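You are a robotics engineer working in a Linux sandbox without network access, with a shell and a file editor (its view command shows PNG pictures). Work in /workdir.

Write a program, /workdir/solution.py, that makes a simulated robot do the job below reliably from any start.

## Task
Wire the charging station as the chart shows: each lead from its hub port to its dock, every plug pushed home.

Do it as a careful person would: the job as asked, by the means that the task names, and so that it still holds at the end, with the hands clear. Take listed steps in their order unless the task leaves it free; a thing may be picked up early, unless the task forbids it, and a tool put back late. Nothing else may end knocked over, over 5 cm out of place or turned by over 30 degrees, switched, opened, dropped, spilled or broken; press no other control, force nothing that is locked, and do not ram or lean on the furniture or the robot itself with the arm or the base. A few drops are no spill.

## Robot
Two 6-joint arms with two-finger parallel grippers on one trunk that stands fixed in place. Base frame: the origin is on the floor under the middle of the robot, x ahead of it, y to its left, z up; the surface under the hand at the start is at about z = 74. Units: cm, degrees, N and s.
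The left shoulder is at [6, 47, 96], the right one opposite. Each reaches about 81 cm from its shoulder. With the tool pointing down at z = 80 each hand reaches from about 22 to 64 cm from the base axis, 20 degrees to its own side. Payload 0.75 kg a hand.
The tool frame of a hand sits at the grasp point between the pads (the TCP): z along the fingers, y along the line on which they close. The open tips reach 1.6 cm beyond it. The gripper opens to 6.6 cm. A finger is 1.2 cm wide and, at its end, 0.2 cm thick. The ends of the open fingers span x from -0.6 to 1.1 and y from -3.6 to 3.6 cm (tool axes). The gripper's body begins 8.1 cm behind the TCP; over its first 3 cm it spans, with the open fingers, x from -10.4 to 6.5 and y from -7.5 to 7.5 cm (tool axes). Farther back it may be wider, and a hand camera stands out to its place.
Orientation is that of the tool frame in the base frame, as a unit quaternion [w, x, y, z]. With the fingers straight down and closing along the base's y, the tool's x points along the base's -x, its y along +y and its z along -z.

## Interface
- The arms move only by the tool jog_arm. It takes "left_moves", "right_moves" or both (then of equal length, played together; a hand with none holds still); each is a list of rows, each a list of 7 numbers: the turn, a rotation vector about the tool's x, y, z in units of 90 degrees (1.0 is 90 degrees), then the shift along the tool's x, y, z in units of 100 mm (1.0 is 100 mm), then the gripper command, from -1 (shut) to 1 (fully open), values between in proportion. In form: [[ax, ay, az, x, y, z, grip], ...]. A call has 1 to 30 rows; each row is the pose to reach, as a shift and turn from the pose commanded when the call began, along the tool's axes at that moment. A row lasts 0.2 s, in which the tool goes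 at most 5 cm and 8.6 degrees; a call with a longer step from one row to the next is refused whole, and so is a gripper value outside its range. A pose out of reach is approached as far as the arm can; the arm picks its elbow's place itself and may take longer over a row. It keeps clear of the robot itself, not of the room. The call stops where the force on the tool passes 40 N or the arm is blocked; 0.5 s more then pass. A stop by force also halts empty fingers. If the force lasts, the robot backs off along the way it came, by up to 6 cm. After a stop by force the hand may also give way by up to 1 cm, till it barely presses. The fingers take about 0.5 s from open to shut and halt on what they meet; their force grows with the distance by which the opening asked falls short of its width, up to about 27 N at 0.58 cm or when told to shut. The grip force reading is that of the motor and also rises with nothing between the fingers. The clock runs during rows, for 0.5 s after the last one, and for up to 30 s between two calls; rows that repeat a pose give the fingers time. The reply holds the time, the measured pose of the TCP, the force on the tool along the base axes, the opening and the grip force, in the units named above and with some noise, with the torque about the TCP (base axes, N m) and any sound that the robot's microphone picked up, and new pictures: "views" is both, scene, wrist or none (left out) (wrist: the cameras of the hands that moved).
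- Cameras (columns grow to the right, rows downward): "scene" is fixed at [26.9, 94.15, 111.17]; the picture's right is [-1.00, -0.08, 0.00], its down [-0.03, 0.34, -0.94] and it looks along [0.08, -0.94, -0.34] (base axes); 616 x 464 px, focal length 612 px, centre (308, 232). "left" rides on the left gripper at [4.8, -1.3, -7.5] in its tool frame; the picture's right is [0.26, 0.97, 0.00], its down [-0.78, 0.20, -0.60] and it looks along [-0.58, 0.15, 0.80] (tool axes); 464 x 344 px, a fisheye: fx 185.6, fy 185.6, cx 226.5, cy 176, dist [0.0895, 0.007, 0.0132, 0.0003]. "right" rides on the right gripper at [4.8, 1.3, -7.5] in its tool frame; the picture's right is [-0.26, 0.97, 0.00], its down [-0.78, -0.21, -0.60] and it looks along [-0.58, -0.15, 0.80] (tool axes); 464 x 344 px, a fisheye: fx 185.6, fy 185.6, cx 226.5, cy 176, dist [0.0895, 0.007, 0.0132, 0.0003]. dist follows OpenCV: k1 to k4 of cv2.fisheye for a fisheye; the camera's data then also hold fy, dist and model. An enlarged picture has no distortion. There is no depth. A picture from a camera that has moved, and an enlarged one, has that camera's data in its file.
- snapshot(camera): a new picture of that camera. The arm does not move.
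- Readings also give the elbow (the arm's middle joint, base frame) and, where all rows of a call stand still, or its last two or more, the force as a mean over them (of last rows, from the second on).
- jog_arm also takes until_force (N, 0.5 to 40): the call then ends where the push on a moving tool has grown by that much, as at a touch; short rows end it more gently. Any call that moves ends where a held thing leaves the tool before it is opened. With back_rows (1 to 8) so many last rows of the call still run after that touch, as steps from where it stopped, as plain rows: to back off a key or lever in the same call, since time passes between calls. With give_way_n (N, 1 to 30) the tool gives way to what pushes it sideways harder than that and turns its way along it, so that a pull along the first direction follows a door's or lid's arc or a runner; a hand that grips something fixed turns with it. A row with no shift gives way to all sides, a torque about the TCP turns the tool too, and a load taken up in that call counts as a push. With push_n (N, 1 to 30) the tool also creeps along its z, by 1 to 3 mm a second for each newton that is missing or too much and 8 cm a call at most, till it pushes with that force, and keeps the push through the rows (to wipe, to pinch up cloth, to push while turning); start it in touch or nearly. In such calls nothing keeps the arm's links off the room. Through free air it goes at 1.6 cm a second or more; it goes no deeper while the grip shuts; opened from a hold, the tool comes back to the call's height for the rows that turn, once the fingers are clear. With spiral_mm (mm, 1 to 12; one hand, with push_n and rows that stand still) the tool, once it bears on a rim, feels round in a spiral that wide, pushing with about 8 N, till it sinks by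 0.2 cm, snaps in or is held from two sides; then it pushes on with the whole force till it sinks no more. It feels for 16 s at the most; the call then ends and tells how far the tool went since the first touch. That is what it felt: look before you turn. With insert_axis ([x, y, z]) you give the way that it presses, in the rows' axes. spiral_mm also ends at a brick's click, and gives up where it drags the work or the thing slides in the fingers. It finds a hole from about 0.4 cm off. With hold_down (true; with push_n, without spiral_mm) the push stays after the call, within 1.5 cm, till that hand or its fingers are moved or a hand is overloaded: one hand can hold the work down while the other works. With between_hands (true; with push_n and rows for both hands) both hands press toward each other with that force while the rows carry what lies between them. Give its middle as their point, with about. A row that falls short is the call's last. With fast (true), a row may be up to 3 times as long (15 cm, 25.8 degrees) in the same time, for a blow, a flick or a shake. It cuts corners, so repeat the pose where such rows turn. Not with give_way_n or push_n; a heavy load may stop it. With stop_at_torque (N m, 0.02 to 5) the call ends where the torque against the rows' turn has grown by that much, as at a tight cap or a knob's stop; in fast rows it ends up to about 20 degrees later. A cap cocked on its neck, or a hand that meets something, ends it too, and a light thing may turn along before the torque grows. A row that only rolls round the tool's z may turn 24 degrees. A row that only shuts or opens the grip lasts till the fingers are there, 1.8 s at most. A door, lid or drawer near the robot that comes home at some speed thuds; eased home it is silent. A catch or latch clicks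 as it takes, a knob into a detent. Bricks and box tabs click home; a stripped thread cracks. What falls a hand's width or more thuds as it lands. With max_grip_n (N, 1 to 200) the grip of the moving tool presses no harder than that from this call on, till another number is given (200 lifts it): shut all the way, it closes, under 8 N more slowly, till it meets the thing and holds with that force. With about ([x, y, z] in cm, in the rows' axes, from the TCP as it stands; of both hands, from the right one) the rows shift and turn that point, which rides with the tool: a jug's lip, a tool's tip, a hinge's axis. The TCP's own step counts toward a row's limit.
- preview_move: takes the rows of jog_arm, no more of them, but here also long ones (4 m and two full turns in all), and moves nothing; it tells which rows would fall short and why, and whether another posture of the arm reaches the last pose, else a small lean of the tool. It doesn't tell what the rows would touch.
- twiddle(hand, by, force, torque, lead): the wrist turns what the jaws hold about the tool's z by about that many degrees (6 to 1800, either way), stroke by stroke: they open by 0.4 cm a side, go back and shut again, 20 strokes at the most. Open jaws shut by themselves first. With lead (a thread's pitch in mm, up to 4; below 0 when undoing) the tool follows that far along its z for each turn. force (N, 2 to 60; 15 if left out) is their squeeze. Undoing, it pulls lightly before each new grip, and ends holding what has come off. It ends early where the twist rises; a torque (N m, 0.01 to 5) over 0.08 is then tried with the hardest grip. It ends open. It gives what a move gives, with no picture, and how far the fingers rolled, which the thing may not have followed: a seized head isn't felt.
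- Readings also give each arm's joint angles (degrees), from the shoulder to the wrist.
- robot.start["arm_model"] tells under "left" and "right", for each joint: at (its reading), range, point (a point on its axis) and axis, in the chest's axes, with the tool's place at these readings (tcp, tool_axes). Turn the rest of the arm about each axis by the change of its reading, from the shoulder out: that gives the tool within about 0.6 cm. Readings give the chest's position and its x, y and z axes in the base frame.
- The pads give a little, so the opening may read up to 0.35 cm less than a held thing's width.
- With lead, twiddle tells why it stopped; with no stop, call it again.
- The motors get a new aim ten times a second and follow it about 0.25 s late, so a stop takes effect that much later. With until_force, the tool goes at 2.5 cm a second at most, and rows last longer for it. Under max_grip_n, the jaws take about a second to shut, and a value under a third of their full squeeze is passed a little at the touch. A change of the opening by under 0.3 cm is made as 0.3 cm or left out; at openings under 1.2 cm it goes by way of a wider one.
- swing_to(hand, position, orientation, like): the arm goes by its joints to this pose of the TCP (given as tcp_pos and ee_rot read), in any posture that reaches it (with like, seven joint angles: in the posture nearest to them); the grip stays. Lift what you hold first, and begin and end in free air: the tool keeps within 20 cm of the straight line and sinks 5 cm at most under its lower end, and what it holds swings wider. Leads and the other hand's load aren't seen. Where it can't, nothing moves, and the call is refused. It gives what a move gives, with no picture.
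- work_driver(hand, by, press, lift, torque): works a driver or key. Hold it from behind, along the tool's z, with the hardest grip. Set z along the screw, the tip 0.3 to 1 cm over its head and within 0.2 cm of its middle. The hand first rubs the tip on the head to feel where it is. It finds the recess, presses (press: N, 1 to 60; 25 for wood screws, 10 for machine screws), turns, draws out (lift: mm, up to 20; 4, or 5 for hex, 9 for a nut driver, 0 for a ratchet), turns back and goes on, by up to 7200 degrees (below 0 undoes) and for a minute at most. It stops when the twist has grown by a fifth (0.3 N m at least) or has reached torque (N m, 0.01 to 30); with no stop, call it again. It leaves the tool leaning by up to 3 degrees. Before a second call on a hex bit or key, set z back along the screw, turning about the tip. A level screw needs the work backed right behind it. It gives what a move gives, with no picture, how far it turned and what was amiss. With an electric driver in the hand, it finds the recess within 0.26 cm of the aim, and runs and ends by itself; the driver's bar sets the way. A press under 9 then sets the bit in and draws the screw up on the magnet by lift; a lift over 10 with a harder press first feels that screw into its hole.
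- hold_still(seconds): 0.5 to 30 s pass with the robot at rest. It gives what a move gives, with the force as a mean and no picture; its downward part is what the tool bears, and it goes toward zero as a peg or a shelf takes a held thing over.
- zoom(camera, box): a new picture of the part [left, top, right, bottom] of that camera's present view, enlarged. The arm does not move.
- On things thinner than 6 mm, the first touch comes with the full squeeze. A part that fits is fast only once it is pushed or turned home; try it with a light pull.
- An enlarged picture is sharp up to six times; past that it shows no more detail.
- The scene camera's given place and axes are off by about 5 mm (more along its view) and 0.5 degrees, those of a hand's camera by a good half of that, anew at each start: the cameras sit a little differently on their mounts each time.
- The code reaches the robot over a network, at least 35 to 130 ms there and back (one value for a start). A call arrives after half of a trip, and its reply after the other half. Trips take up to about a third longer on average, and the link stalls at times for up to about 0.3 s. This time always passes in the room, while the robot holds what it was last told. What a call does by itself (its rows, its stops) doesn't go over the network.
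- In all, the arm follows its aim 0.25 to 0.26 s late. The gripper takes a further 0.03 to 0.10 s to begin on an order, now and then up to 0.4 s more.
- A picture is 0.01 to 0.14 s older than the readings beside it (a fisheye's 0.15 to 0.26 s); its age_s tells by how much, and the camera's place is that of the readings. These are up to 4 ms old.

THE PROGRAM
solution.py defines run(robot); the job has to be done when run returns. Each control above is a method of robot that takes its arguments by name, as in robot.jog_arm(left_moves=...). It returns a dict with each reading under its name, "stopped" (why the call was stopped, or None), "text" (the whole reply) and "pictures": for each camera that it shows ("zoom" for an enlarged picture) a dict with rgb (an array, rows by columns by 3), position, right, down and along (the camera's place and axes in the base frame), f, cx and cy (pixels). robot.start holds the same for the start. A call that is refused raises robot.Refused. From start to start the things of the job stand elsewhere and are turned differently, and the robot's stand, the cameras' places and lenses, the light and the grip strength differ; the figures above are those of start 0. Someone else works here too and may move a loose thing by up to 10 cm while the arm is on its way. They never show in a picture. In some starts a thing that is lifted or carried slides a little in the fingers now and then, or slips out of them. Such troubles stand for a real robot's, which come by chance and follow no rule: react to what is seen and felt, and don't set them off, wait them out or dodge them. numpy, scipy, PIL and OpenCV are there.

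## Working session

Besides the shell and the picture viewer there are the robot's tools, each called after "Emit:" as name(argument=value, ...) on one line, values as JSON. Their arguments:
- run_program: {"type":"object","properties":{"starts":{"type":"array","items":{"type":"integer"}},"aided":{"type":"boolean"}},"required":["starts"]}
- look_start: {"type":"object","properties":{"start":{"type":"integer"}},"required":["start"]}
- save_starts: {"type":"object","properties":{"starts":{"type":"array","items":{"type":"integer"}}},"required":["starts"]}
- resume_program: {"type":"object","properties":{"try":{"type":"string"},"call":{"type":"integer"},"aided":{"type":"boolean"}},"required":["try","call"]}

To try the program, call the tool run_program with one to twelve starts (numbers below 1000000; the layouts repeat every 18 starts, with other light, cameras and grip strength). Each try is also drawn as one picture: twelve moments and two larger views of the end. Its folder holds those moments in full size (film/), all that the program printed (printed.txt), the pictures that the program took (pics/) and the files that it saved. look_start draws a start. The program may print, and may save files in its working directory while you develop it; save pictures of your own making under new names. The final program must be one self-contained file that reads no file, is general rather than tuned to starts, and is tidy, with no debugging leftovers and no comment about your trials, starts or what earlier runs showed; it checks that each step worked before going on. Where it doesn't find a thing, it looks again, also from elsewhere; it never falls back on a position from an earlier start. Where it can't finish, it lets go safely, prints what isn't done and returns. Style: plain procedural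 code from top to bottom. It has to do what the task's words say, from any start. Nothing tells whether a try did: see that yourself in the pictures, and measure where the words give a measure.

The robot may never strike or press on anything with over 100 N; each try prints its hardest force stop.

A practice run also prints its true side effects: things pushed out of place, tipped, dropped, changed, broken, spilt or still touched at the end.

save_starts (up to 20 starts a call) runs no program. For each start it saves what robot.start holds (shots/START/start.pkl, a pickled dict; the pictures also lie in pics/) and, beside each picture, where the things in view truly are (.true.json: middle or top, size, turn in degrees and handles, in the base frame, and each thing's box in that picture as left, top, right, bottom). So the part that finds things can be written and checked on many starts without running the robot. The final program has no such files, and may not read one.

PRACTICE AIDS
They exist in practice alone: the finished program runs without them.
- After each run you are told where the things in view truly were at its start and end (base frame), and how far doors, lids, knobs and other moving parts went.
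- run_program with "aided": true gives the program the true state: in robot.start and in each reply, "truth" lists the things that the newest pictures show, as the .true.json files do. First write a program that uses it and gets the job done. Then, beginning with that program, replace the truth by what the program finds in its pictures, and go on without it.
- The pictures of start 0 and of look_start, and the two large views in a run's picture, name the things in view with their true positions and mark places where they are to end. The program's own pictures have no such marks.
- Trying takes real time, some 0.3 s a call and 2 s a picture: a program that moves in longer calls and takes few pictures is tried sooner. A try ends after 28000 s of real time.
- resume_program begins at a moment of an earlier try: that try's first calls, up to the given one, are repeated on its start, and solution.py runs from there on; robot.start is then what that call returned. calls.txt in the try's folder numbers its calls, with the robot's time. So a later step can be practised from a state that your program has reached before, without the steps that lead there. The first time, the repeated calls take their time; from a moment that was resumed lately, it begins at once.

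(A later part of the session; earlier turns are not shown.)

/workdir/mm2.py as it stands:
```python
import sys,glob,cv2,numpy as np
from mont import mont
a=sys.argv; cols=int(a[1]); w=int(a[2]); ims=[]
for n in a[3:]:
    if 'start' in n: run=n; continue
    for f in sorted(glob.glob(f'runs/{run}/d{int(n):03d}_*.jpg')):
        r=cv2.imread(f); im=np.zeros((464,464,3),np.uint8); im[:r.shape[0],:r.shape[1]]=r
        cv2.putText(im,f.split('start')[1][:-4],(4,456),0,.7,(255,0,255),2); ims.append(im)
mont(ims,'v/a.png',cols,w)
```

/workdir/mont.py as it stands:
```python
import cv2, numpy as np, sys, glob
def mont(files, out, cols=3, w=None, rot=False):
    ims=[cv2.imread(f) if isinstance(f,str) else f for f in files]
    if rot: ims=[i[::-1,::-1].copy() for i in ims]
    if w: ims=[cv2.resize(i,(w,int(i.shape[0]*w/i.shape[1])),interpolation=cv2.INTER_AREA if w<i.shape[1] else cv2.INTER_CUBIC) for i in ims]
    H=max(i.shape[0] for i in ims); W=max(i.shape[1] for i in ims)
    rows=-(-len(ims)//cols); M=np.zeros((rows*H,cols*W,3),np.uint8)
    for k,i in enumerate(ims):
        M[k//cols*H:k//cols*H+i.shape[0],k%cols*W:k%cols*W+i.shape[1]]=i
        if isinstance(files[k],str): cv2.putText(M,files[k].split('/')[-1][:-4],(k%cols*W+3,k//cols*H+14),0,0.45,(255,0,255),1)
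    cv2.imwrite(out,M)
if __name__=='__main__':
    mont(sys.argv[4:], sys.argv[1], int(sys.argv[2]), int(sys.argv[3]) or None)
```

Emit:
run_program(starts=[104,113,114,115,116,117,118,119,120,121,122,123])

```text
start 104: the program ran to its end; ended at 618 s after 545 calls; force stops 0; side effects: none; picture: runs/037_start104/film.png
truly, at the start (base frame, cm): green lead middle [32.7, 8.8, 74.2]; green wide plug middle [46.1, 3.0, 74.5], turned -77.0 degrees; green slim plug middle [42.6, 17.6, 74.5], turned -77.0 degrees; red lead middle [32.2, 27.4, 74.2]; red wide plug middle [46.1, 26.2, 74.5], turned -62.0 degrees; red barrel plug middle [39.2, 39.5, 74.6], turned -62.0 degrees; yellow lead middle [26.4, -32.4, 74.2]; yellow wide plug middle [39.9, -28.8, 74.5], turned -108.0 degrees; yellow barrel plug middle [35.3, -43.1, 74.6], turned -108.0 degrees; orange lead middle [25.3, -12.7, 74.2]; orange wide plug middle [30.9, 0.1, 74.5], turned -56.0 degrees; orange slim plug middle [39.1, -12.5, 74.5], turned -56.0 degrees
truly, at the end (base frame, cm): green lead middle [38.1, 20.7, 75.0]; green wide plug middle [48.0, 6.0, 76.4], turned -91.0 degrees; green slim plug middle [47.9, 34.4, 76.4], turned -87.0 degrees; red lead middle [39.0, -8.6, 77.0]; red wide plug middle [48.0, 1.9, 76.4], turned -87.0 degrees; red barrel plug middle [48.1, -19.5, 76.4], turned -90.0 degrees; yellow lead middle [38.2, 10.6, 76.7]; yellow wide plug middle [48.0, -2.0, 76.4], turned -90.0 degrees; yellow barrel plug middle [48.1, 19.5, 76.4], turned -90.0 degrees; orange lead middle [38.2, -20.3, 75.0]; orange wide plug middle [48.0, -6.0, 76.4], turned -89.0 degrees; orange slim plug middle [47.9, -34.5, 76.4], turned -92.0 degrees
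All plugs are home.

start 113: the program ran to its end; ended at 644 s after 619 calls; force stops 0; side effects: none; picture: runs/037_start113/film.png
truly, at the start (base frame, cm): green lead middle [25.4, 22.3, 74.3]; green wide plug middle [36.1, 13.6, 74.5], turned -94.0 degrees; green slim plug middle [37.8, 28.7, 74.5], turned -97.0 degrees; red lead middle [33.5, 49.8, 74.2]; red wide plug middle [43.1, 39.7, 74.5], turned -104.0 degrees; red barrel plug middle [46.7, 54.3, 74.6], turned -104.0 degrees; yellow lead middle [26.0, -26.8, 74.2]; yellow wide plug middle [33.1, -14.9, 74.5], turned -63.0 degrees; yellow barrel plug middle [39.8, -28.3, 74.6], turned -63.0 degrees; orange lead middle [32.7, 9.9, 74.2]; orange wide plug middle [46.7, 9.9, 74.5], turned -122.0 degrees; orange slim plug middle [38.5, -2.6, 74.5], turned -123.0 degrees; wiring chart middle [74.7, 6.3, 87.3], turned -93.0 degrees
truly, at the end (base frame, cm): green lead middle [38.1, 29.8, 75.0]; green wide plug middle [48.0, 16.0, 76.3], turned -90.0 degrees; green slim plug middle [47.9, 44.4, 76.4], turned -87.0 degrees; red lead middle [37.8, 0.2, 76.9]; red wide plug middle [48.0, 12.0, 76.4], turned -90.0 degrees; red barrel plug middle [47.9, -9.5, 76.5], turned -90.0 degrees; yellow lead middle [38.7, 18.3, 77.1]; yellow wide plug middle [48.0, 8.1, 76.3], turned -91.0 degrees; yellow barrel plug middle [48.0, 29.5, 76.5], turned -89.0 degrees; orange lead middle [38.2, -10.1, 74.9]; orange wide plug middle [48.0, 4.0, 76.3], turned -89.0 degrees; orange slim plug middle [47.9, -24.5, 76.4], turned -90.0 degrees
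All plugs are home.

start 114: the program ran to its end; ended at 660 s after 598 calls; force stops 0; side effects: none; picture: runs/037_start114/film.png
truly, at the start (base frame, cm): green lead middle [32.9, 4.4, 74.2]; green wide plug middle [44.3, -3.5, 74.5], turned -92.0 degrees; green slim plug middle [44.7, 11.5, 74.5], turned -92.0 degrees; red lead middle [39.3, 48.8, 74.2]; red wide plug middle [46.3, 36.8, 74.5], turned -117.0 degrees; red barrel plug middle [53.1, 50.1, 74.6], turned -117.0 degrees; yellow lead middle [27.3, -32.8, 74.2]; yellow wide plug middle [36.7, -22.5, 74.5], turned -75.0 degrees; yellow barrel plug middle [40.5, -37.0, 74.6], turned -75.0 degrees; orange lead middle [27.1, -6.7, 74.3]; orange wide plug middle [34.8, 4.9, 74.5], turned -65.0 degrees; orange slim plug middle [40.7, -8.8, 74.5], turned -66.0 degrees; wiring chart middle [73.1, 9.6, 87.3], turned -86.0 degrees
truly, at the end (base frame, cm): green lead middle [38.1, 25.0, 75.0]; green wide plug middle [48.0, 11.0, 76.4], turned -90.0 degrees; green slim plug middle [47.9, 39.5, 76.4], turned -87.0 degrees; red lead middle [38.1, -5.3, 76.7]; red wide plug middle [48.0, 7.0, 76.4], turned -89.0 degrees; red barrel plug middle [48.0, -14.5, 76.4], turned -91.0 degrees; yellow lead middle [39.0, 13.6, 77.0]; yellow wide plug middle [48.0, 3.1, 76.4], turned -91.0 degrees; yellow barrel plug middle [48.1, 24.5, 76.4], turned -89.0 degrees; orange lead middle [38.2, -15.2, 74.9]; orange wide plug middle [48.0, -1.0, 76.3], turned -90.0 degrees; orange slim plug middle [47.9, -29.4, 76.4], turned -92.0 degrees
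All plugs are home.

start 115: the program ran to its end; ended at 703 s after 659 calls; force stops 0; side effects: none; picture: runs/037_start115/film.png
truly, at the start (base frame, cm): green lead middle [31.8, 7.9, 74.2]; green wide plug middle [42.1, -1.4, 74.5], turned -99.0 degrees; green slim plug middle [44.4, 13.4, 74.5], turned -99.0 degrees; red lead middle [26.2, 32.6, 74.2]; red wide plug middle [34.9, 21.8, 74.5], turned -108.0 degrees; red barrel plug middle [39.7, 36.1, 74.6], turned -108.0 degrees; yellow lead middle [32.4, -40.2, 74.2]; yellow wide plug middle [41.1, -29.3, 74.5], turned -71.0 degrees; yellow barrel plug middle [45.9, -43.5, 74.6], turned -71.0 degrees; orange lead middle [32.9, -9.2, 74.2]; orange wide plug middle [46.8, -8.1, 74.5], turned -118.0 degrees; orange slim plug middle [39.7, -21.3, 74.5], turned -118.0 degrees
truly, at the end (base frame, cm): green lead middle [38.1, 15.2, 75.0]; green wide plug middle [48.0, 1.0, 76.4], turned -91.0 degrees; green slim plug middle [47.9, 29.5, 76.4], turned -88.0 degrees; red lead middle [37.9, -15.2, 76.9]; red wide plug middle [48.0, -3.1, 76.4], turned -87.0 degrees; red barrel plug middle [48.0, -24.5, 76.5], turned -90.0 degrees; yellow lead middle [38.6, 2.5, 77.1]; yellow wide plug middle [48.0, -7.0, 76.4], turned -92.0 degrees; yellow barrel plug middle [48.0, 14.4, 76.4], turned -87.0 degrees; orange lead middle [38.0, -25.2, 75.0]; orange wide plug middle [48.0, -11.0, 76.4], turned -89.0 degrees; orange slim plug middle [47.9, -39.3, 76.4], turned -95.0 degrees
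All plugs are home.

start 116: the program ran to its end; ended at 634 s after 609 calls; force stops 0; side effects: none; picture: runs/037_start116/film.png
truly, at the start (base frame, cm): green lead middle [30.9, 19.7, 74.2]; green wide plug middle [40.9, 10.0, 74.5], turned -101.0 degrees; green slim plug middle [43.7, 24.8, 74.5], turned -101.0 degrees; red lead middle [33.1, 44.2, 74.2]; red wide plug middle [39.4, 31.8, 74.5], turned -120.0 degrees; red barrel plug middle [47.0, 44.7, 74.6], turned -120.0 degrees; yellow lead middle [31.0, -22.3, 74.2]; yellow wide plug middle [44.9, -20.8, 74.5], turned -117.0 degrees; yellow barrel plug middle [38.0, -34.1, 74.6], turned -117.0 degrees; orange lead middle [29.1, -7.3, 74.2]; orange wide plug middle [38.6, 2.7, 74.5], turned -75.0 degrees; orange slim plug middle [42.3, -11.8, 74.5], turned -77.0 degrees
truly, at the end (base frame, cm): green lead middle [38.1, 25.0, 75.0]; green wide plug middle [48.0, 11.0, 76.4], turned -90.0 degrees; green slim plug middle [47.9, 39.4, 76.4], turned -87.0 degrees; red lead middle [38.7, -3.9, 76.9]; red wide plug middle [48.0, 7.0, 76.4], turned -90.0 degrees; red barrel plug middle [48.1, -14.4, 76.4], turned -92.0 degrees; yellow lead middle [38.2, 15.1, 76.9]; yellow wide plug middle [48.0, 3.0, 76.4], turned -91.0 degrees; yellow barrel plug middle [48.1, 24.5, 76.4], turned -90.0 degrees; orange lead middle [38.1, -15.2, 75.0]; orange wide plug middle [48.0, -1.1, 76.3], turned -88.0 degrees; orange slim plug middle [47.9, -29.4, 76.4], turned -93.0 degrees
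All plugs are home.

start 117: the program ran to its end; ended at 670 s after 664 calls; force stops 0; side effects: none; picture: runs/037_start117/film.png
truly, at the start (base frame, cm): green lead middle [25.7, 20.9, 74.2]; green wide plug middle [33.2, 9.1, 74.5], turned -115.0 degrees; green slim plug middle [39.4, 22.7, 74.5], turned -115.0 degrees; red lead middle [31.8, 38.6, 74.2]; red wide plug middle [40.7, 27.9, 74.5], turned -108.0 degrees; red barrel plug middle [45.2, 42.2, 74.6], turned -108.0 degrees; yellow lead middle [31.7, -31.5, 74.2]; yellow wide plug middle [37.2, -18.8, 74.5], turned -56.0 degrees; yellow barrel plug middle [45.6, -31.2, 74.6], turned -56.0 degrees; orange lead middle [30.1, -11.9, 74.2]; orange wide plug middle [37.4, 0.0, 74.5], turned -64.0 degrees; orange slim plug middle [43.8, -13.6, 74.5], turned -64.0 degrees; wiring chart middle [72.1, -3.1, 87.3], turned -90.0 degrees
truly, at the end (base frame, cm): green lead middle [38.1, 25.3, 75.0]; green wide plug middle [48.0, 11.0, 76.4], turned -91.0 degrees; green slim plug middle [47.9, 39.4, 76.4], turned -88.0 degrees; red lead middle [38.5, -3.7, 77.0]; red wide plug middle [48.0, 6.9, 76.4], turned -87.0 degrees; red barrel plug middle [48.0, -14.4, 76.4], turned -93.0 degrees; yellow lead middle [38.1, 15.4, 76.8]; yellow wide plug middle [48.0, 3.0, 76.4], turned -90.0 degrees; yellow barrel plug middle [48.0, 24.6, 76.5], turned -92.0 degrees; orange lead middle [38.2, -15.4, 74.9]; orange wide plug middle [48.0, -1.0, 76.3], turned -89.0 degrees; orange slim plug middle [47.9, -29.5, 76.4], turned -91.0 degrees
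All plugs are home.

start 118: the program ran to its end; ended at 635 s after 603 calls; force stops 0; side effects: none; picture: runs/037_start118/film.png
truly, at the start (base frame, cm): green lead middle [30.8, 14.5, 74.2]; green wide plug middle [42.8, 7.4, 74.5], turned -88.0 degrees; green slim plug middle [42.1, 22.4, 74.5], turned -88.0 degrees; red lead middle [25.6, 36.0, 74.1]; red wide plug middle [38.3, 30.4, 74.5], turned -81.0 degrees; red barrel plug middle [36.1, 45.2, 74.6], turned -81.0 degrees; yellow lead middle [30.1, -24.1, 74.2]; yellow wide plug middle [43.8, -21.8, 74.5], turned -113.0 degrees; yellow barrel plug middle [38.0, -35.6, 74.6], turned -113.0 degrees; orange lead middle [36.7, -9.0, 74.2]; orange wide plug middle [44.4, 2.6, 74.5], turned -66.0 degrees; orange slim plug middle [50.4, -11.2, 74.5], turned -66.0 degrees; wiring chart middle [79.8, 6.3, 87.3], turned -87.0 degrees
truly, at the end (base frame, cm): green lead middle [43.1, 25.3, 75.0]; green wide plug middle [53.0, 11.0, 76.4], turned -91.0 degrees; green slim plug middle [52.9, 39.4, 76.4], turned -88.0 degrees; red lead middle [43.4, -6.0, 76.4]; red wide plug middle [53.0, 7.0, 76.4], turned -89.0 degrees; red barrel plug middle [53.1, -14.5, 76.4], turned -90.0 degrees; yellow lead middle [43.9, 13.4, 77.1]; yellow wide plug middle [53.0, 3.0, 76.4], turned -91.0 degrees; yellow barrel plug middle [53.0, 24.5, 76.5], turned -89.0 degrees; orange lead middle [43.2, -15.2, 74.9]; orange wide plug middle [53.0, -1.0, 76.3], turned -90.0 degrees; orange slim plug middle [52.9, -29.4, 76.4], turned -93.0 degrees
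All plugs are home.

start 119: the program ran to its end; ended at 664 s after 623 calls; force stops 0; side effects: none; picture: runs/037_start119/film.png
truly, at the start (base frame, cm): green lead middle [26.8, 8.9, 74.2]; green wide plug middle [40.5, 6.7, 74.5], turned -66.0 degrees; green slim plug middle [34.5, 20.5, 74.5], turned -67.0 degrees; red lead middle [25.8, 36.8, 74.2]; red wide plug middle [36.3, 27.7, 74.5], turned -98.0 degrees; red barrel plug middle [38.5, 42.5, 74.6], turned -98.0 degrees; yellow lead middle [33.1, -16.2, 74.2]; yellow wide plug middle [44.9, -8.8, 74.5], turned -91.0 degrees; yellow barrel plug middle [44.8, -23.8, 74.6], turned -91.0 degrees; orange lead middle [26.6, 2.6, 74.3]; orange wide plug middle [37.5, 11.6, 74.5], turned -80.0 degrees; orange slim plug middle [38.9, -3.3, 74.5], turned -85.0 degrees; wiring chart middle [70.5, -5.0, 87.3], turned -98.0 degrees
truly, at the end (base frame, cm): green lead middle [38.1, 25.1, 74.9]; green wide plug middle [48.0, 11.0, 76.3], turned -90.0 degrees; green slim plug middle [47.9, 39.4, 76.4], turned -87.0 degrees; red lead middle [38.2, -5.7, 76.6]; red wide plug middle [48.0, 7.0, 76.4], turned -89.0 degrees; red barrel plug middle [48.1, -14.5, 76.4], turned -89.0 degrees; yellow lead middle [39.0, 13.6, 77.0]; yellow wide plug middle [48.0, 3.1, 76.4], turned -92.0 degrees; yellow barrel plug middle [48.1, 24.5, 76.3], turned -89.0 degrees; orange lead middle [38.1, -15.2, 75.0]; orange wide plug middle [48.0, -1.0, 76.3], turned -89.0 degrees; orange slim plug middle [47.9, -29.4, 76.4], turned -94.0 degrees
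All plugs are home.

start 120: the program ran to its end; ended at 711 s after 684 calls; force stops 0; side effects: none; picture: runs/037_start120/film.png
truly, at the start (base frame, cm): green lead middle [37.8, 15.5, 74.2]; green wide plug middle [48.6, 6.6, 74.5], turned -97.0 degrees; green slim plug middle [50.2, 21.5, 74.5], turned -96.0 degrees; red lead middle [32.6, 27.0, 74.4]; red wide plug middle [45.9, 27.1, 74.5], turned -57.0 degrees; red barrel plug middle [39.6, 38.9, 74.6], turned -59.0 degrees; yellow lead middle [31.5, -34.7, 74.2]; yellow wide plug middle [36.7, -21.9, 74.5], turned -55.0 degrees; yellow barrel plug middle [45.4, -34.1, 74.6], turned -55.0 degrees; orange lead middle [30.3, -3.8, 74.2]; orange wide plug middle [42.7, 2.5, 74.5], turned -96.0 degrees; orange slim plug middle [41.0, -12.4, 74.5], turned -96.0 degrees
truly, at the end (base frame, cm): green lead middle [43.0, 25.3, 75.0]; green wide plug middle [53.0, 11.1, 76.4], turned -92.0 degrees; green slim plug middle [52.9, 39.4, 76.4], turned -86.0 degrees; red lead middle [43.3, -6.4, 76.0]; red wide plug middle [53.0, 7.0, 76.4], turned -89.0 degrees; red barrel plug middle [53.0, -14.5, 76.4], turned -43.0 degrees; yellow lead middle [43.0, 14.7, 77.0]; yellow wide plug middle [53.0, 3.0, 76.4], turned -91.0 degrees; yellow barrel plug middle [53.1, 24.5, 76.4], turned -90.0 degrees; orange lead middle [43.2, -15.1, 75.0]; orange wide plug middle [53.0, -1.0, 76.4], turned -91.0 degrees; orange slim plug middle [52.9, -29.4, 76.4], turned -93.0 degrees
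the red lead in its dock: the port could not be made out
All plugs are home.

start 121: the program ran to its end; ended at 713 s after 652 calls; force stops 0; side effects: none; picture: runs/037_start121/film.png
truly, at the start (base frame, cm): green lead middle [24.8, 18.0, 74.3]; green wide plug middle [37.4, 12.2, 74.5], turned -82.0 degrees; green slim plug middle [35.3, 27.0, 74.5], turned -82.0 degrees; red lead middle [25.0, 34.8, 74.2]; red wide plug middle [38.9, 36.0, 74.5], turned -53.0 degrees; red barrel plug middle [29.8, 47.9, 74.6], turned -53.0 degrees; yellow lead middle [35.0, -35.0, 74.2]; yellow wide plug middle [40.5, -22.2, 74.5], turned -56.0 degrees; orange lead middle [27.2, 8.7, 74.2]; orange wide plug middle [38.5, 16.7, 74.5], turned -87.0 degrees; orange slim plug middle [39.2, 1.7, 74.5], turned -87.0 degrees; wiring chart middle [67.1, 14.7, 87.3], turned -82.0 degrees
truly, at the end (base frame, cm): green lead middle [33.1, 30.2, 75.0]; green wide plug middle [43.0, 16.0, 76.4], turned -91.0 degrees; green slim plug middle [42.9, 44.4, 76.4], turned -89.0 degrees; red lead middle [34.2, 1.4, 75.7]; red wide plug middle [43.0, 12.0, 76.4], turned -89.0 degrees; red barrel plug middle [43.0, -9.5, 76.4], turned -91.0 degrees; yellow lead middle [32.8, 18.9, 77.1]; yellow wide plug middle [43.0, 8.0, 76.4], turned -91.0 degrees; yellow barrel plug middle [43.0, 29.5, 76.4], turned -91.0 degrees; orange lead middle [33.4, -9.9, 75.0]; orange wide plug middle [43.0, 4.0, 76.4], turned -90.0 degrees; orange slim plug middle [42.9, -24.5, 76.4], turned -90.0 degrees
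All plugs are home.

start 122: the program ran to its end; ended at 556 s after 539 calls; force stops 0; side effects: none; picture: runs/037_start122/film.png
truly, at the start (base frame, cm): green lead middle [32.7, 8.8, 74.2]; green wide plug middle [46.1, 3.0, 74.5], turned -77.0 degrees; green slim plug middle [42.6, 17.6, 74.5], turned -77.0 degrees; red lead middle [32.2, 27.4, 74.2]; red wide plug middle [46.1, 26.2, 74.5], turned -62.0 degrees; red barrel plug middle [39.2, 39.5, 74.6], turned -62.0 degrees; yellow lead middle [26.4, -32.4, 74.2]; yellow wide plug middle [39.9, -28.8, 74.5], turned -108.0 degrees; yellow barrel plug middle [35.3, -43.1, 74.6], turned -108.0 degrees; orange lead middle [25.3, -12.7, 74.2]; orange wide plug middle [30.9, 0.1, 74.5], turned -56.0 degrees; orange slim plug middle [39.1, -12.5, 74.5], turned -56.0 degrees; wiring chart middle [74.7, -1.1, 87.3], turned -96.0 degrees
truly, at the end (base frame, cm): green lead middle [38.2, 20.7, 75.0]; green wide plug middle [48.0, 6.0, 76.4], turned -91.0 degrees; green slim plug middle [47.9, 34.5, 76.4], turned -89.0 degrees; red lead middle [39.1, -8.3, 76.8]; red wide plug middle [48.0, 2.0, 76.4], turned -89.0 degrees; red barrel plug middle [48.0, -19.5, 76.4], turned -91.0 degrees; yellow lead middle [38.3, 10.9, 76.6]; yellow wide plug middle [47.9, -1.9, 76.4], turned -93.0 degrees; yellow barrel plug middle [48.1, 19.5, 76.4], turned -91.0 degrees; orange lead middle [38.7, -21.8, 76.3]; orange wide plug middle [48.0, -6.1, 76.4], turned -87.0 degrees; orange slim plug middle [47.8, -34.3, 76.3], turned -97.0 degrees
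All plugs are home.

start 123: the program ran to its end; ended at 849 s after 786 calls; force stops 0; side effects: none; picture: runs/037_start123/film.png
truly, at the start (base frame, cm): green lead middle [28.7, 20.0, 74.2]; green wide plug middle [35.2, 8.6, 74.5], turned -123.0 degrees; green slim plug middle [43.2, 21.2, 74.5], turned -123.0 degrees; red lead middle [26.2, 38.6, 74.2]; red wide plug middle [33.5, 26.8, 74.5], turned -116.0 degrees; red barrel plug middle [40.0, 40.3, 74.6], turned -116.0 degrees; yellow lead middle [33.3, -26.0, 74.2]; yellow wide plug middle [43.8, -17.0, 74.5], turned -82.0 degrees; yellow barrel plug middle [45.9, -31.8, 74.6], turned -82.0 degrees; orange lead middle [26.7, -1.9, 74.2]; orange wide plug middle [40.3, 0.8, 74.5], turned -111.0 degrees; orange slim plug middle [34.8, -13.1, 74.5], turned -111.0 degrees
truly, at the end (base frame, cm): green lead middle [38.1, 24.6, 75.1]; green wide plug middle [48.0, 11.1, 76.4], turned -91.0 degrees; green slim plug middle [47.9, 39.4, 76.4], turned -87.0 degrees; red lead middle [38.0, -4.8, 76.9]; red wide plug middle [48.0, 6.9, 76.4], turned -87.0 degrees; red barrel plug middle [48.1, -14.4, 76.4], turned -91.0 degrees; yellow lead middle [38.9, 13.6, 77.1]; yellow wide plug middle [48.0, 3.1, 76.4], turned -91.0 degrees; yellow barrel plug middle [47.9, 24.5, 76.4], turned -89.0 degrees; orange lead middle [45.7, -12.3, 79.9]; orange wide plug middle [48.0, -0.9, 76.4], turned -92.0 degrees; orange slim plug middle [47.9, -29.2, 76.4], turned -98.0 degrees
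All plugs are home.
```

```bash
cd /workdir && cat dig.sh && ls runs/037_start123/film | head -20 && ./dig.sh 037_start123 | cut -c1-170 | head -120
```

```text
#!/bin/bash
# dig.sh RUN_startN : short digest
grep -v '^      \|^spots\|pic \|   fits\|   held\|   port\|   grip\|   down\|^study\|^mount\|^leans\|^chart\|^row\|heard: snap\|>> .*stopped' runs/$1/notes.txt | sed 's/ real=.*//; s/the \([a-z]*\) lead in its dock/\1-dock/; s/the \([a-z]*\) lead in hub port ./\1-hub/; s/; the commanded pose.*//; s/^\(   put [^]]*\]\).*/\1/; s/^   inspect \([a-z]* [a-z]*\).* out/   insp \1/; s/RESULT [a-z]* [a-z]* [a-z]*/R/' | tr -s ' ' | tr '\n' '|' | sed 's/|JOB /\n/g'; echo
00_0s.png
01_35s.png
02_73s.png
03_112s.png
04_155s.png
05_215s.png
06_268s.png
07_371s.png
08_513s.png
09_633s.png
10_742s.png
11_849s.png
JOB orange-dock 0 t=125.8|aside yellow barrel right 5 [ 47.4 -31.3 74.5] 8| clearance 1.2 True| hemmed 0.0 0.0| put [ 37.6 -37.3 74.5]
orange-dock 1 t=154.7|aside yellow wide right 15 [ 45.3 -16.8 74.4] 9| clearance 3.9 True| hemmed 0.0 0.0| put [ 43.6 -44.8 74.5]
orange-dock 2 t=184.7|route right 20 slim [ 36. -14.3 74.2] -21 True| clearance 13.0 True| hemmed 0.0 0.0| R snap 0.78
green-dock 0 t=226.0|aside red barrel left 5 [41. 39.6 74.3] -26| clearance 5.8 True| hemmed 0.0 0.0| put [37.6 47.7 74.5]
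green-dock 1 t=255.1|aside red wide left 5 [34.9 26.6 74.2] -26| clearance 11.7 True| hemmed 0.86 0.0| unsound 0.32 10.4| put [43.6 55.2 74.5]
green-dock 2 t=291.6|route left 15 slim [44.7 20.6 73.9] -33 True| clearance 3.1 True| hemmed 0.0 0.0| R snap 0.82
orange-hub 0 t=333.1|route right 30 wide [42. 1.2 74.7] 45 True| clearance 5.9 True| hemmed 0.0 0.0| R snap 0.82
green-hub 0 t=372.4|route left 15 wide [36.1 8. 73.9] -61 True| clearance 9.6 True| hemmed 0.0 0.0| R snap 0.79
yellow-hub 0 t=411.8|route right 5 wide [ 43.7 -44.2 74.2] -11 False| clearance 5.2 True| hemmed 0.0 0.0| put [37.6 -2.3 74.5]
yellow-hub 1 t=445.8|route left 10 wide [39. -0.6 74.8] 30 True| clearance 8.0 True| hemmed 0.0 0.0| R snap 0.8
yellow-dock 0 t=488.2|route right 25 barrel [ 35.6 -33.2 74.1] -75 False| clearance 9.7 True| hemmed 0.0 0.0| put [34.6 -4.8 74.5]
yellow-dock 1 t=527.1|route left 30 barrel [36.4 -3.7 74.7] -4 True| clearance 14.2 True| hemmed 0.0 0.0| R snap 0.86
red-hub 0 t=567.2|route left 10 wide [43.1 55.1 74.3] 7 True| clearance 6.1 True| hemmed 0.0 0.0| R snap 0.49
red-dock 0 t=606.9|route left 25 barrel [39.1 38.9 74.9] 54 False| clearance 7.7 True| hemmed 0.0 0.0| put [40.6 -2.3 74.5]
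red-dock 1 t=643.8|route right 30 barrel [39.5 -4. 74.2] -24 True| clearance 10.4 True| hemmed 0.0 0.0| R snap 1.17| insp red barrel 0.08| insp orange wide 0.13| >> 695.4
orange-dock 3 t=711.8| insp red barrel 0.07| insp orange wide 0.13| insp yellow wide 0.09| insp red wide 0.18| insp green wide 0.08| insp yellow barrel 0.19| insp green s
orange-dock 4 t=741.1|route right 20 slim [ 46.5 -15. 74.4] 10 True| clearance 3.4 True| hemmed 0.57 0.22| unsound 0.36 12.4| put [ 43.6 -17.3 74.5]
orange-dock 5 t=780.5|route right 20 slim [ 42.9 -16.9 74.2] -2 True| clearance 7.6 True| hemmed 0.0 0.0| R snap 0.72| insp orange slim 0.06| insp red barrel 0.1| insp or
```

View /workdir/runs/037_start123/film.png

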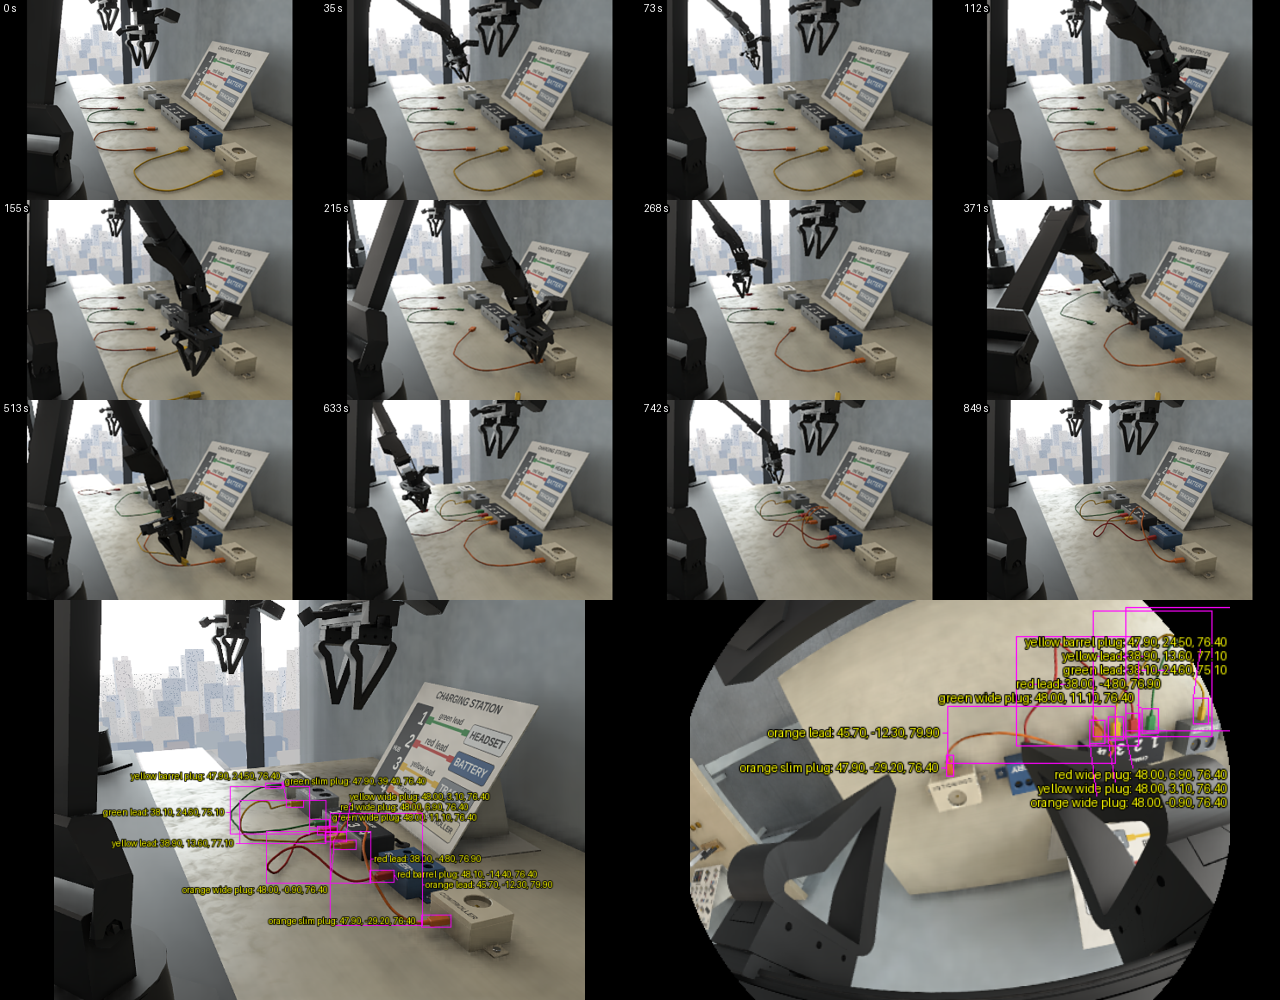

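```bash
cd /workdir && awk '/JOB the red lead in its dock 1/,/JOB the orange lead in its dock 4/' runs/037_start123/notes.txt | grep -v '^spots' | cut -c1-200; grep -l "pop" runs/03[3-7]*/notes.txt; grep -h "pop" runs/03[3-7]*/notes.txt | cut -c1-200
```

```text
JOB the red lead in its dock 1 t=643.8 real=1082 cpu=99
   fits 0.85 [('barrel', 8.4, 0.92), ('wide', 2.2, 0.22)] (array([39.53, -4.  , 74.15]), array([-24.,   3.,  -2.]))
   [pic 121 plug]
route right 30 barrel [39.5 -4.  74.2] -24 True
   clearance 10.4 True
   fits 0.84 [('barrel', 8.2, 0.98), ('wide', 3.4, 0.41)] (array([39.49, -3.86, 74.39]), array([-24.,   3.,  -2.]))
   [pic 122 near]
   hemmed 0.0 0.0
      low 0.8 [ 0.02 -0.04  0.9 ] [-1.4 -3.1  0.4]
      low 0.4 [0.06 0.12 0.53] [0.  1.4 0.6]
      low 0 [0.01 0.01 0.18] [-3.6 -5.1  4.2]
   grip barrel 2.0 1.25 -0.02 down [0.08 0.08 0.2 ] [-0.7 -0.4  0.9] gap -0.03 8.5 662.6
   held [-1.52  0.03  2.46] [ 0.  32.9  0.1] 3.7 1.0 1.04 28.7 1
   held [-1.54  0.01  2.44] [-0.1 32.9  0. ] 4.4 1.0 1.04 28.4 1
   [pic 124 port]
   port [-0.15 -0.26  0.33] [-0.4  0.1  0.1] 0.91 6.8 [ 0.15 -0.01 -0.03]
   held [-1.45 -0.    2.41] [-0.2 33.6 -0. ] 3.9 1.0 1.04 28.2 1
   [pic 125 port]
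   port [ 0.03 -0.01 -0.04] [ 0.  0. -0.] 0.84 0.9 [-0.03  0.04  0.24]
      at 1.2 -1.35 [0.19 0.03]
      at 0.7 -0.85 [0.11 0.01]
      at 0.4 -0.49 [ 0.14 -0.05]
      at 0.18 -0.14 [0.16 0.12]
      at 0.0 -0.03 [ 0.06 -0.05]
      f 3 0.23 [-0.03  0.  ] [-3.1  0.1 -0.7] 1.04
      f 6 0.43 [-0.02  0.  ] [-5.4  3.1 -0.6] 1.04
      f 9 0.59 [-0.02 -0.01] [-8.2  0.1 -2.3] 1.04
      f 12 0.71 [-0.02 -0.02] [-12.3  -1.4   0. ] 1.04
      f 15 0.89 [-0.02 -0.02] [-11.5   0.6  -3.8] 1.04
   >> 680.4 ['heard: snap']
      f 18 1.17 [-0.02 -0.04] [-15.8   0.2  -3. ] 1.04
   RESULT red barrel right snap 1.17
   fits 0.78 [('slim', 3.9, 0.26), ('wide', 4.5, 0.3), ('slim on edge', 4.2, 0.29), ('wide on edge', 4.4, 0.32), ('slim', 3.6, 0.21), ('wide', 4.4, 0.26), ('slim', 4.0, 0.24), ('wide', 3.8, 0.22)] (ar
   [pic 126 inspect]
   fits 0.95 [('barrel', 11.7, 1.0), ('wide', 4.2, 0.35)] (array([ 49.5 , -15.19,  76.31]), array([0., 2., 2.]))
   [pic 127 inspect]
   inspect red barrel [ 0.14  0.24 -0.14] 0.76 [-0.05  0.01  0.08] out 0.08
   [pic 127 inspect]
   fits 0.61 [('wide', 13.3, 0.77), ('slim', 7.2, 0.41), ('wide on edge', 8.1, 0.42), ('slim on edge', 5.5, 0.31), ('wide', 13.2, 0.77), ('slim', 7.9, 0.59), ('wide', 13.2, 0.77), ('slim', 7.9, 0.59)]
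   [pic 128 inspect]
   inspect orange wide [-0.18  0.29  0.14] 0.79 [-0.01  0.03 -0.03] out 0.13
   [pic 128 inspect]
   >> 695.4 ['heard: pop']
   fits 0.94 [('wide', 12.0, 1.0), ('barrel', 4.4, 0.4)] (array([50.11,  3.5 , 76.37]), array([-0.,  0., -1.]))
   [pic 129 inspect]
   inspect yellow wide [ 0.14 -0.05  0.19] 0.77 [ 0.08  0.02 -0.07] out 0.09
   [pic 129 inspect]
   fits 0.94 [('wide', 13.6, 1.0), ('barrel', 4.6, 0.38)] (array([50.  ,  7.45, 76.38]), array([ 2., -0., -0.]))
   [pic 130 inspect]
   inspect red wide [-0.11 -0.07  0.13] 0.85 [-0.03  0.01 -0.06] out 0.18
   [pic 130 inspect]
   fits 0.95 [('wide', 12.8, 0.97), ('slim', 7.6, 0.72)] (array([50.23, 11.5 , 76.27]), array([-1., -2., -0.]))
   [pic 131 inspect]
   inspect green wide [ 0.13 -0.04  0.14] 0.84 [ 0.13  0.03 -0.12] out 0.08
   [pic 131 inspect]
   fits 0.94 [('barrel', 12.2, 0.99), ('wide', 4.2, 0.34)] (array([50.03, 24.98, 76.34]), array([1., 0., 0.]))
   [pic 132 inspect]
   inspect yellow barrel [ 0.03  0.03 -0.24] 0.85 [-0.14  0.03  0.05] out 0.2
   [pic 132 inspect]
   fits 0.93 [('slim', 10.9, 1.0), ('wide', 4.4, 0.39)] (array([49.58, 39.58, 76.14]), array([ 3., -0.,  0.]))
   [pic 133 inspect]
   inspect green slim [ 0.05  0.02 -0.06] 0.74 [ 0.07  0.01 -0.1 ] out 0.08
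   [pic 133 inspect]
JOB the orange lead in its dock 3 t=711.8 real=1209 cpu=109
   [pic 134 inspect]
   fits 0.96 [('barrel', 11.0, 1.0), ('wide', 4.1, 0.37)] (array([ 49.54, -15.2 ,  76.28]), array([0., 2., 2.]))
   [pic 135 inspect]
   inspect red barrel [ 0.17  0.24 -0.17] 0.85 [-0.04  0.    0.08] out 0.07
   [pic 135 inspect]
   fits 0.67 [('wide', 8.8, 0.64), ('slim', 4.4, 0.36), ('wide on edge', 3.4, 0.22), ('slim on edge', 2.7, 0.28), ('wide', 5.2, 0.36), ('slim', 3.9, 0.39), ('wide', 1.7, 0.09), ('slim', 1.5, 0.09)] (a
   [pic 136 inspect]
   inspect orange wide [-0.1   0.25  0.11] 0.8 [-0.01  0.03 -0.02] out 0.13
   [pic 136 inspect]
   fits 0.97 [('wide', 11.8, 1.0), ('barrel', 4.2, 0.39)] (array([50.1 ,  3.5 , 76.39]), array([-0.,  0., -1.]))
   [pic 137 inspect]
   inspect yellow wide [ 0.14 -0.05  0.2 ] 0.76 [ 0.07  0.02 -0.06] out 0.09
   [pic 137 inspect]
   fits 0.94 [('wide', 13.2, 1.0), ('barrel', 4.3, 0.36)] (array([49.99,  7.47, 76.4 ]), array([ 3., -0., -0.]))
   [pic 138 inspect]
   inspect red wide [-0.11 -0.04  0.15] 0.82 [-0.03  0.   -0.06] out 0.18
   [pic 138 inspect]
   fits 0.93 [('wide', 12.5, 0.97), ('slim', 7.3, 0.71)] (array([50.26, 11.5 , 76.28]), array([-1., -1., -0.]))
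   [pic 139 inspect]
   inspect green wide [ 0.16 -0.04  0.15] 0.84 [ 0.13  0.03 -0.12] out 0.08
   [pic 139 inspect]
   fits 0.93 [('barrel', 12.4, 1.0), ('wide', 3.8, 0.31)] (array([50.05, 24.97, 76.31]), array([ 1., -0.,  0.]))
   [pic 140 inspect]
   inspect yellow barrel [ 0.05  0.01 -0.27] 0.81 [-0.13  0.03  0.05] out 0.19
   [pic 140 inspect]
   fits 0.92 [('slim', 10.9, 1.0), ('wide', 4.0, 0.36)] (array([49.57, 39.59, 76.21]), array([3., 0., 1.]))
   [pic 141 inspect]
   inspect green slim [0.05 0.03 0.  ] 0.78 [ 0.07  0.01 -0.1 ] out 0.09
   [pic 141 inspect]
JOB the orange lead in its dock 4 t=741.1 real=1248 cpu=114
runs/033_start13/notes.txt
runs/037_start123/notes.txt
   >> 863.0 ['heard: pop']
   >> 695.4 ['heard: pop']
```

```bash
cd /workdir && python3 mm2.py 4 440 037_start123 119 120 126 127 128 134 136 143
```

```text
(no output)
```

View /workdir/v/a.png

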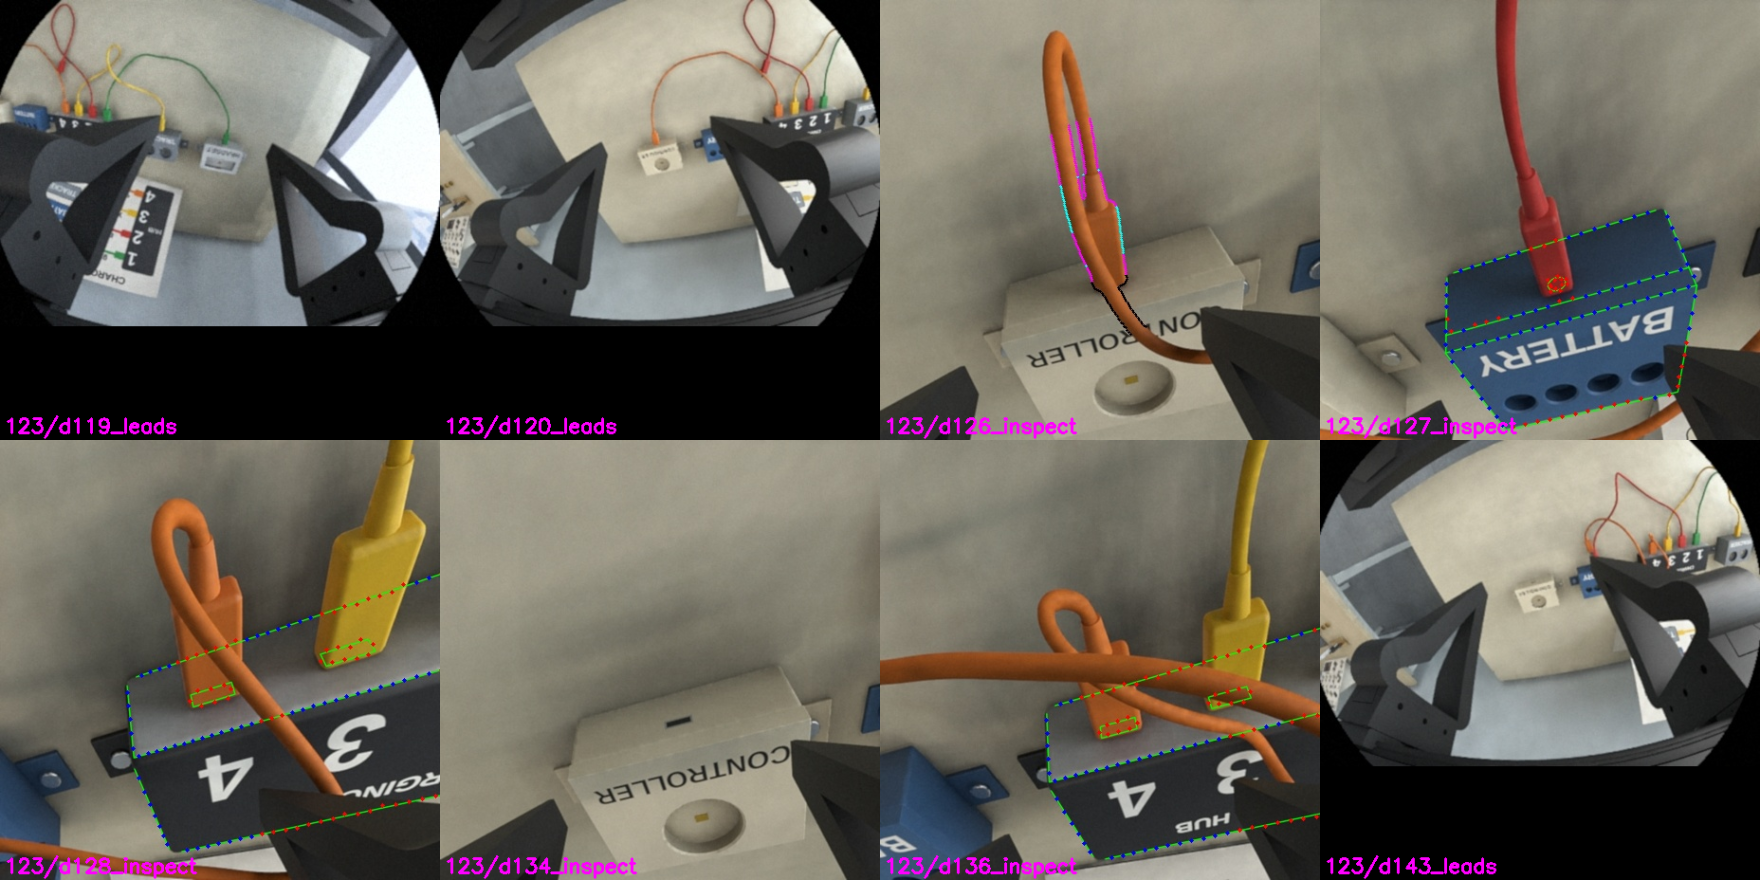

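```bash
cd /workdir && python3 mm2.py 5 380 037_start123 121 122 123 124 125; tail -90 runs/037_start123/calls.txt | head -0; awk '$0 ~ /./' runs/037_start123/calls.txt | grep -n "" | sed -n 1,3p; grep -E " (67[0-9]|68[0-9]|69[0-6])\.[0-9]" runs/037_start123/calls.txt | cut -c1-150 | head -50
```

```text
1:1 0.1 s preview_move
2:2 2.3 s jog_arm
3:3 2.4 s zoom
617 670.9 s jog_arm
618 670.9 s zoom
619 672.2 s jog_arm
620 673.0 s jog_arm
621 673.8 s jog_arm
622 674.6 s jog_arm
623 675.5 s jog_arm
624 676.3 s jog_arm
625 677.3 s jog_arm
626 678.0 s jog_arm
627 678.8 s jog_arm
628 679.6 s jog_arm
629 680.4 s jog_arm
630 681.4 s jog_arm
631 682.8 s jog_arm
632 682.9 s preview_move
633 684.4 s jog_arm
634 684.5 s preview_move
635 686.5 s jog_arm
636 686.6 s zoom
637 687.8 s preview_move
638 689.8 s jog_arm
639 689.9 s zoom
640 690.6 s preview_move
641 692.8 s jog_arm
642 692.8 s zoom
643 695.4 s jog_arm
644 695.5 s preview_move
```

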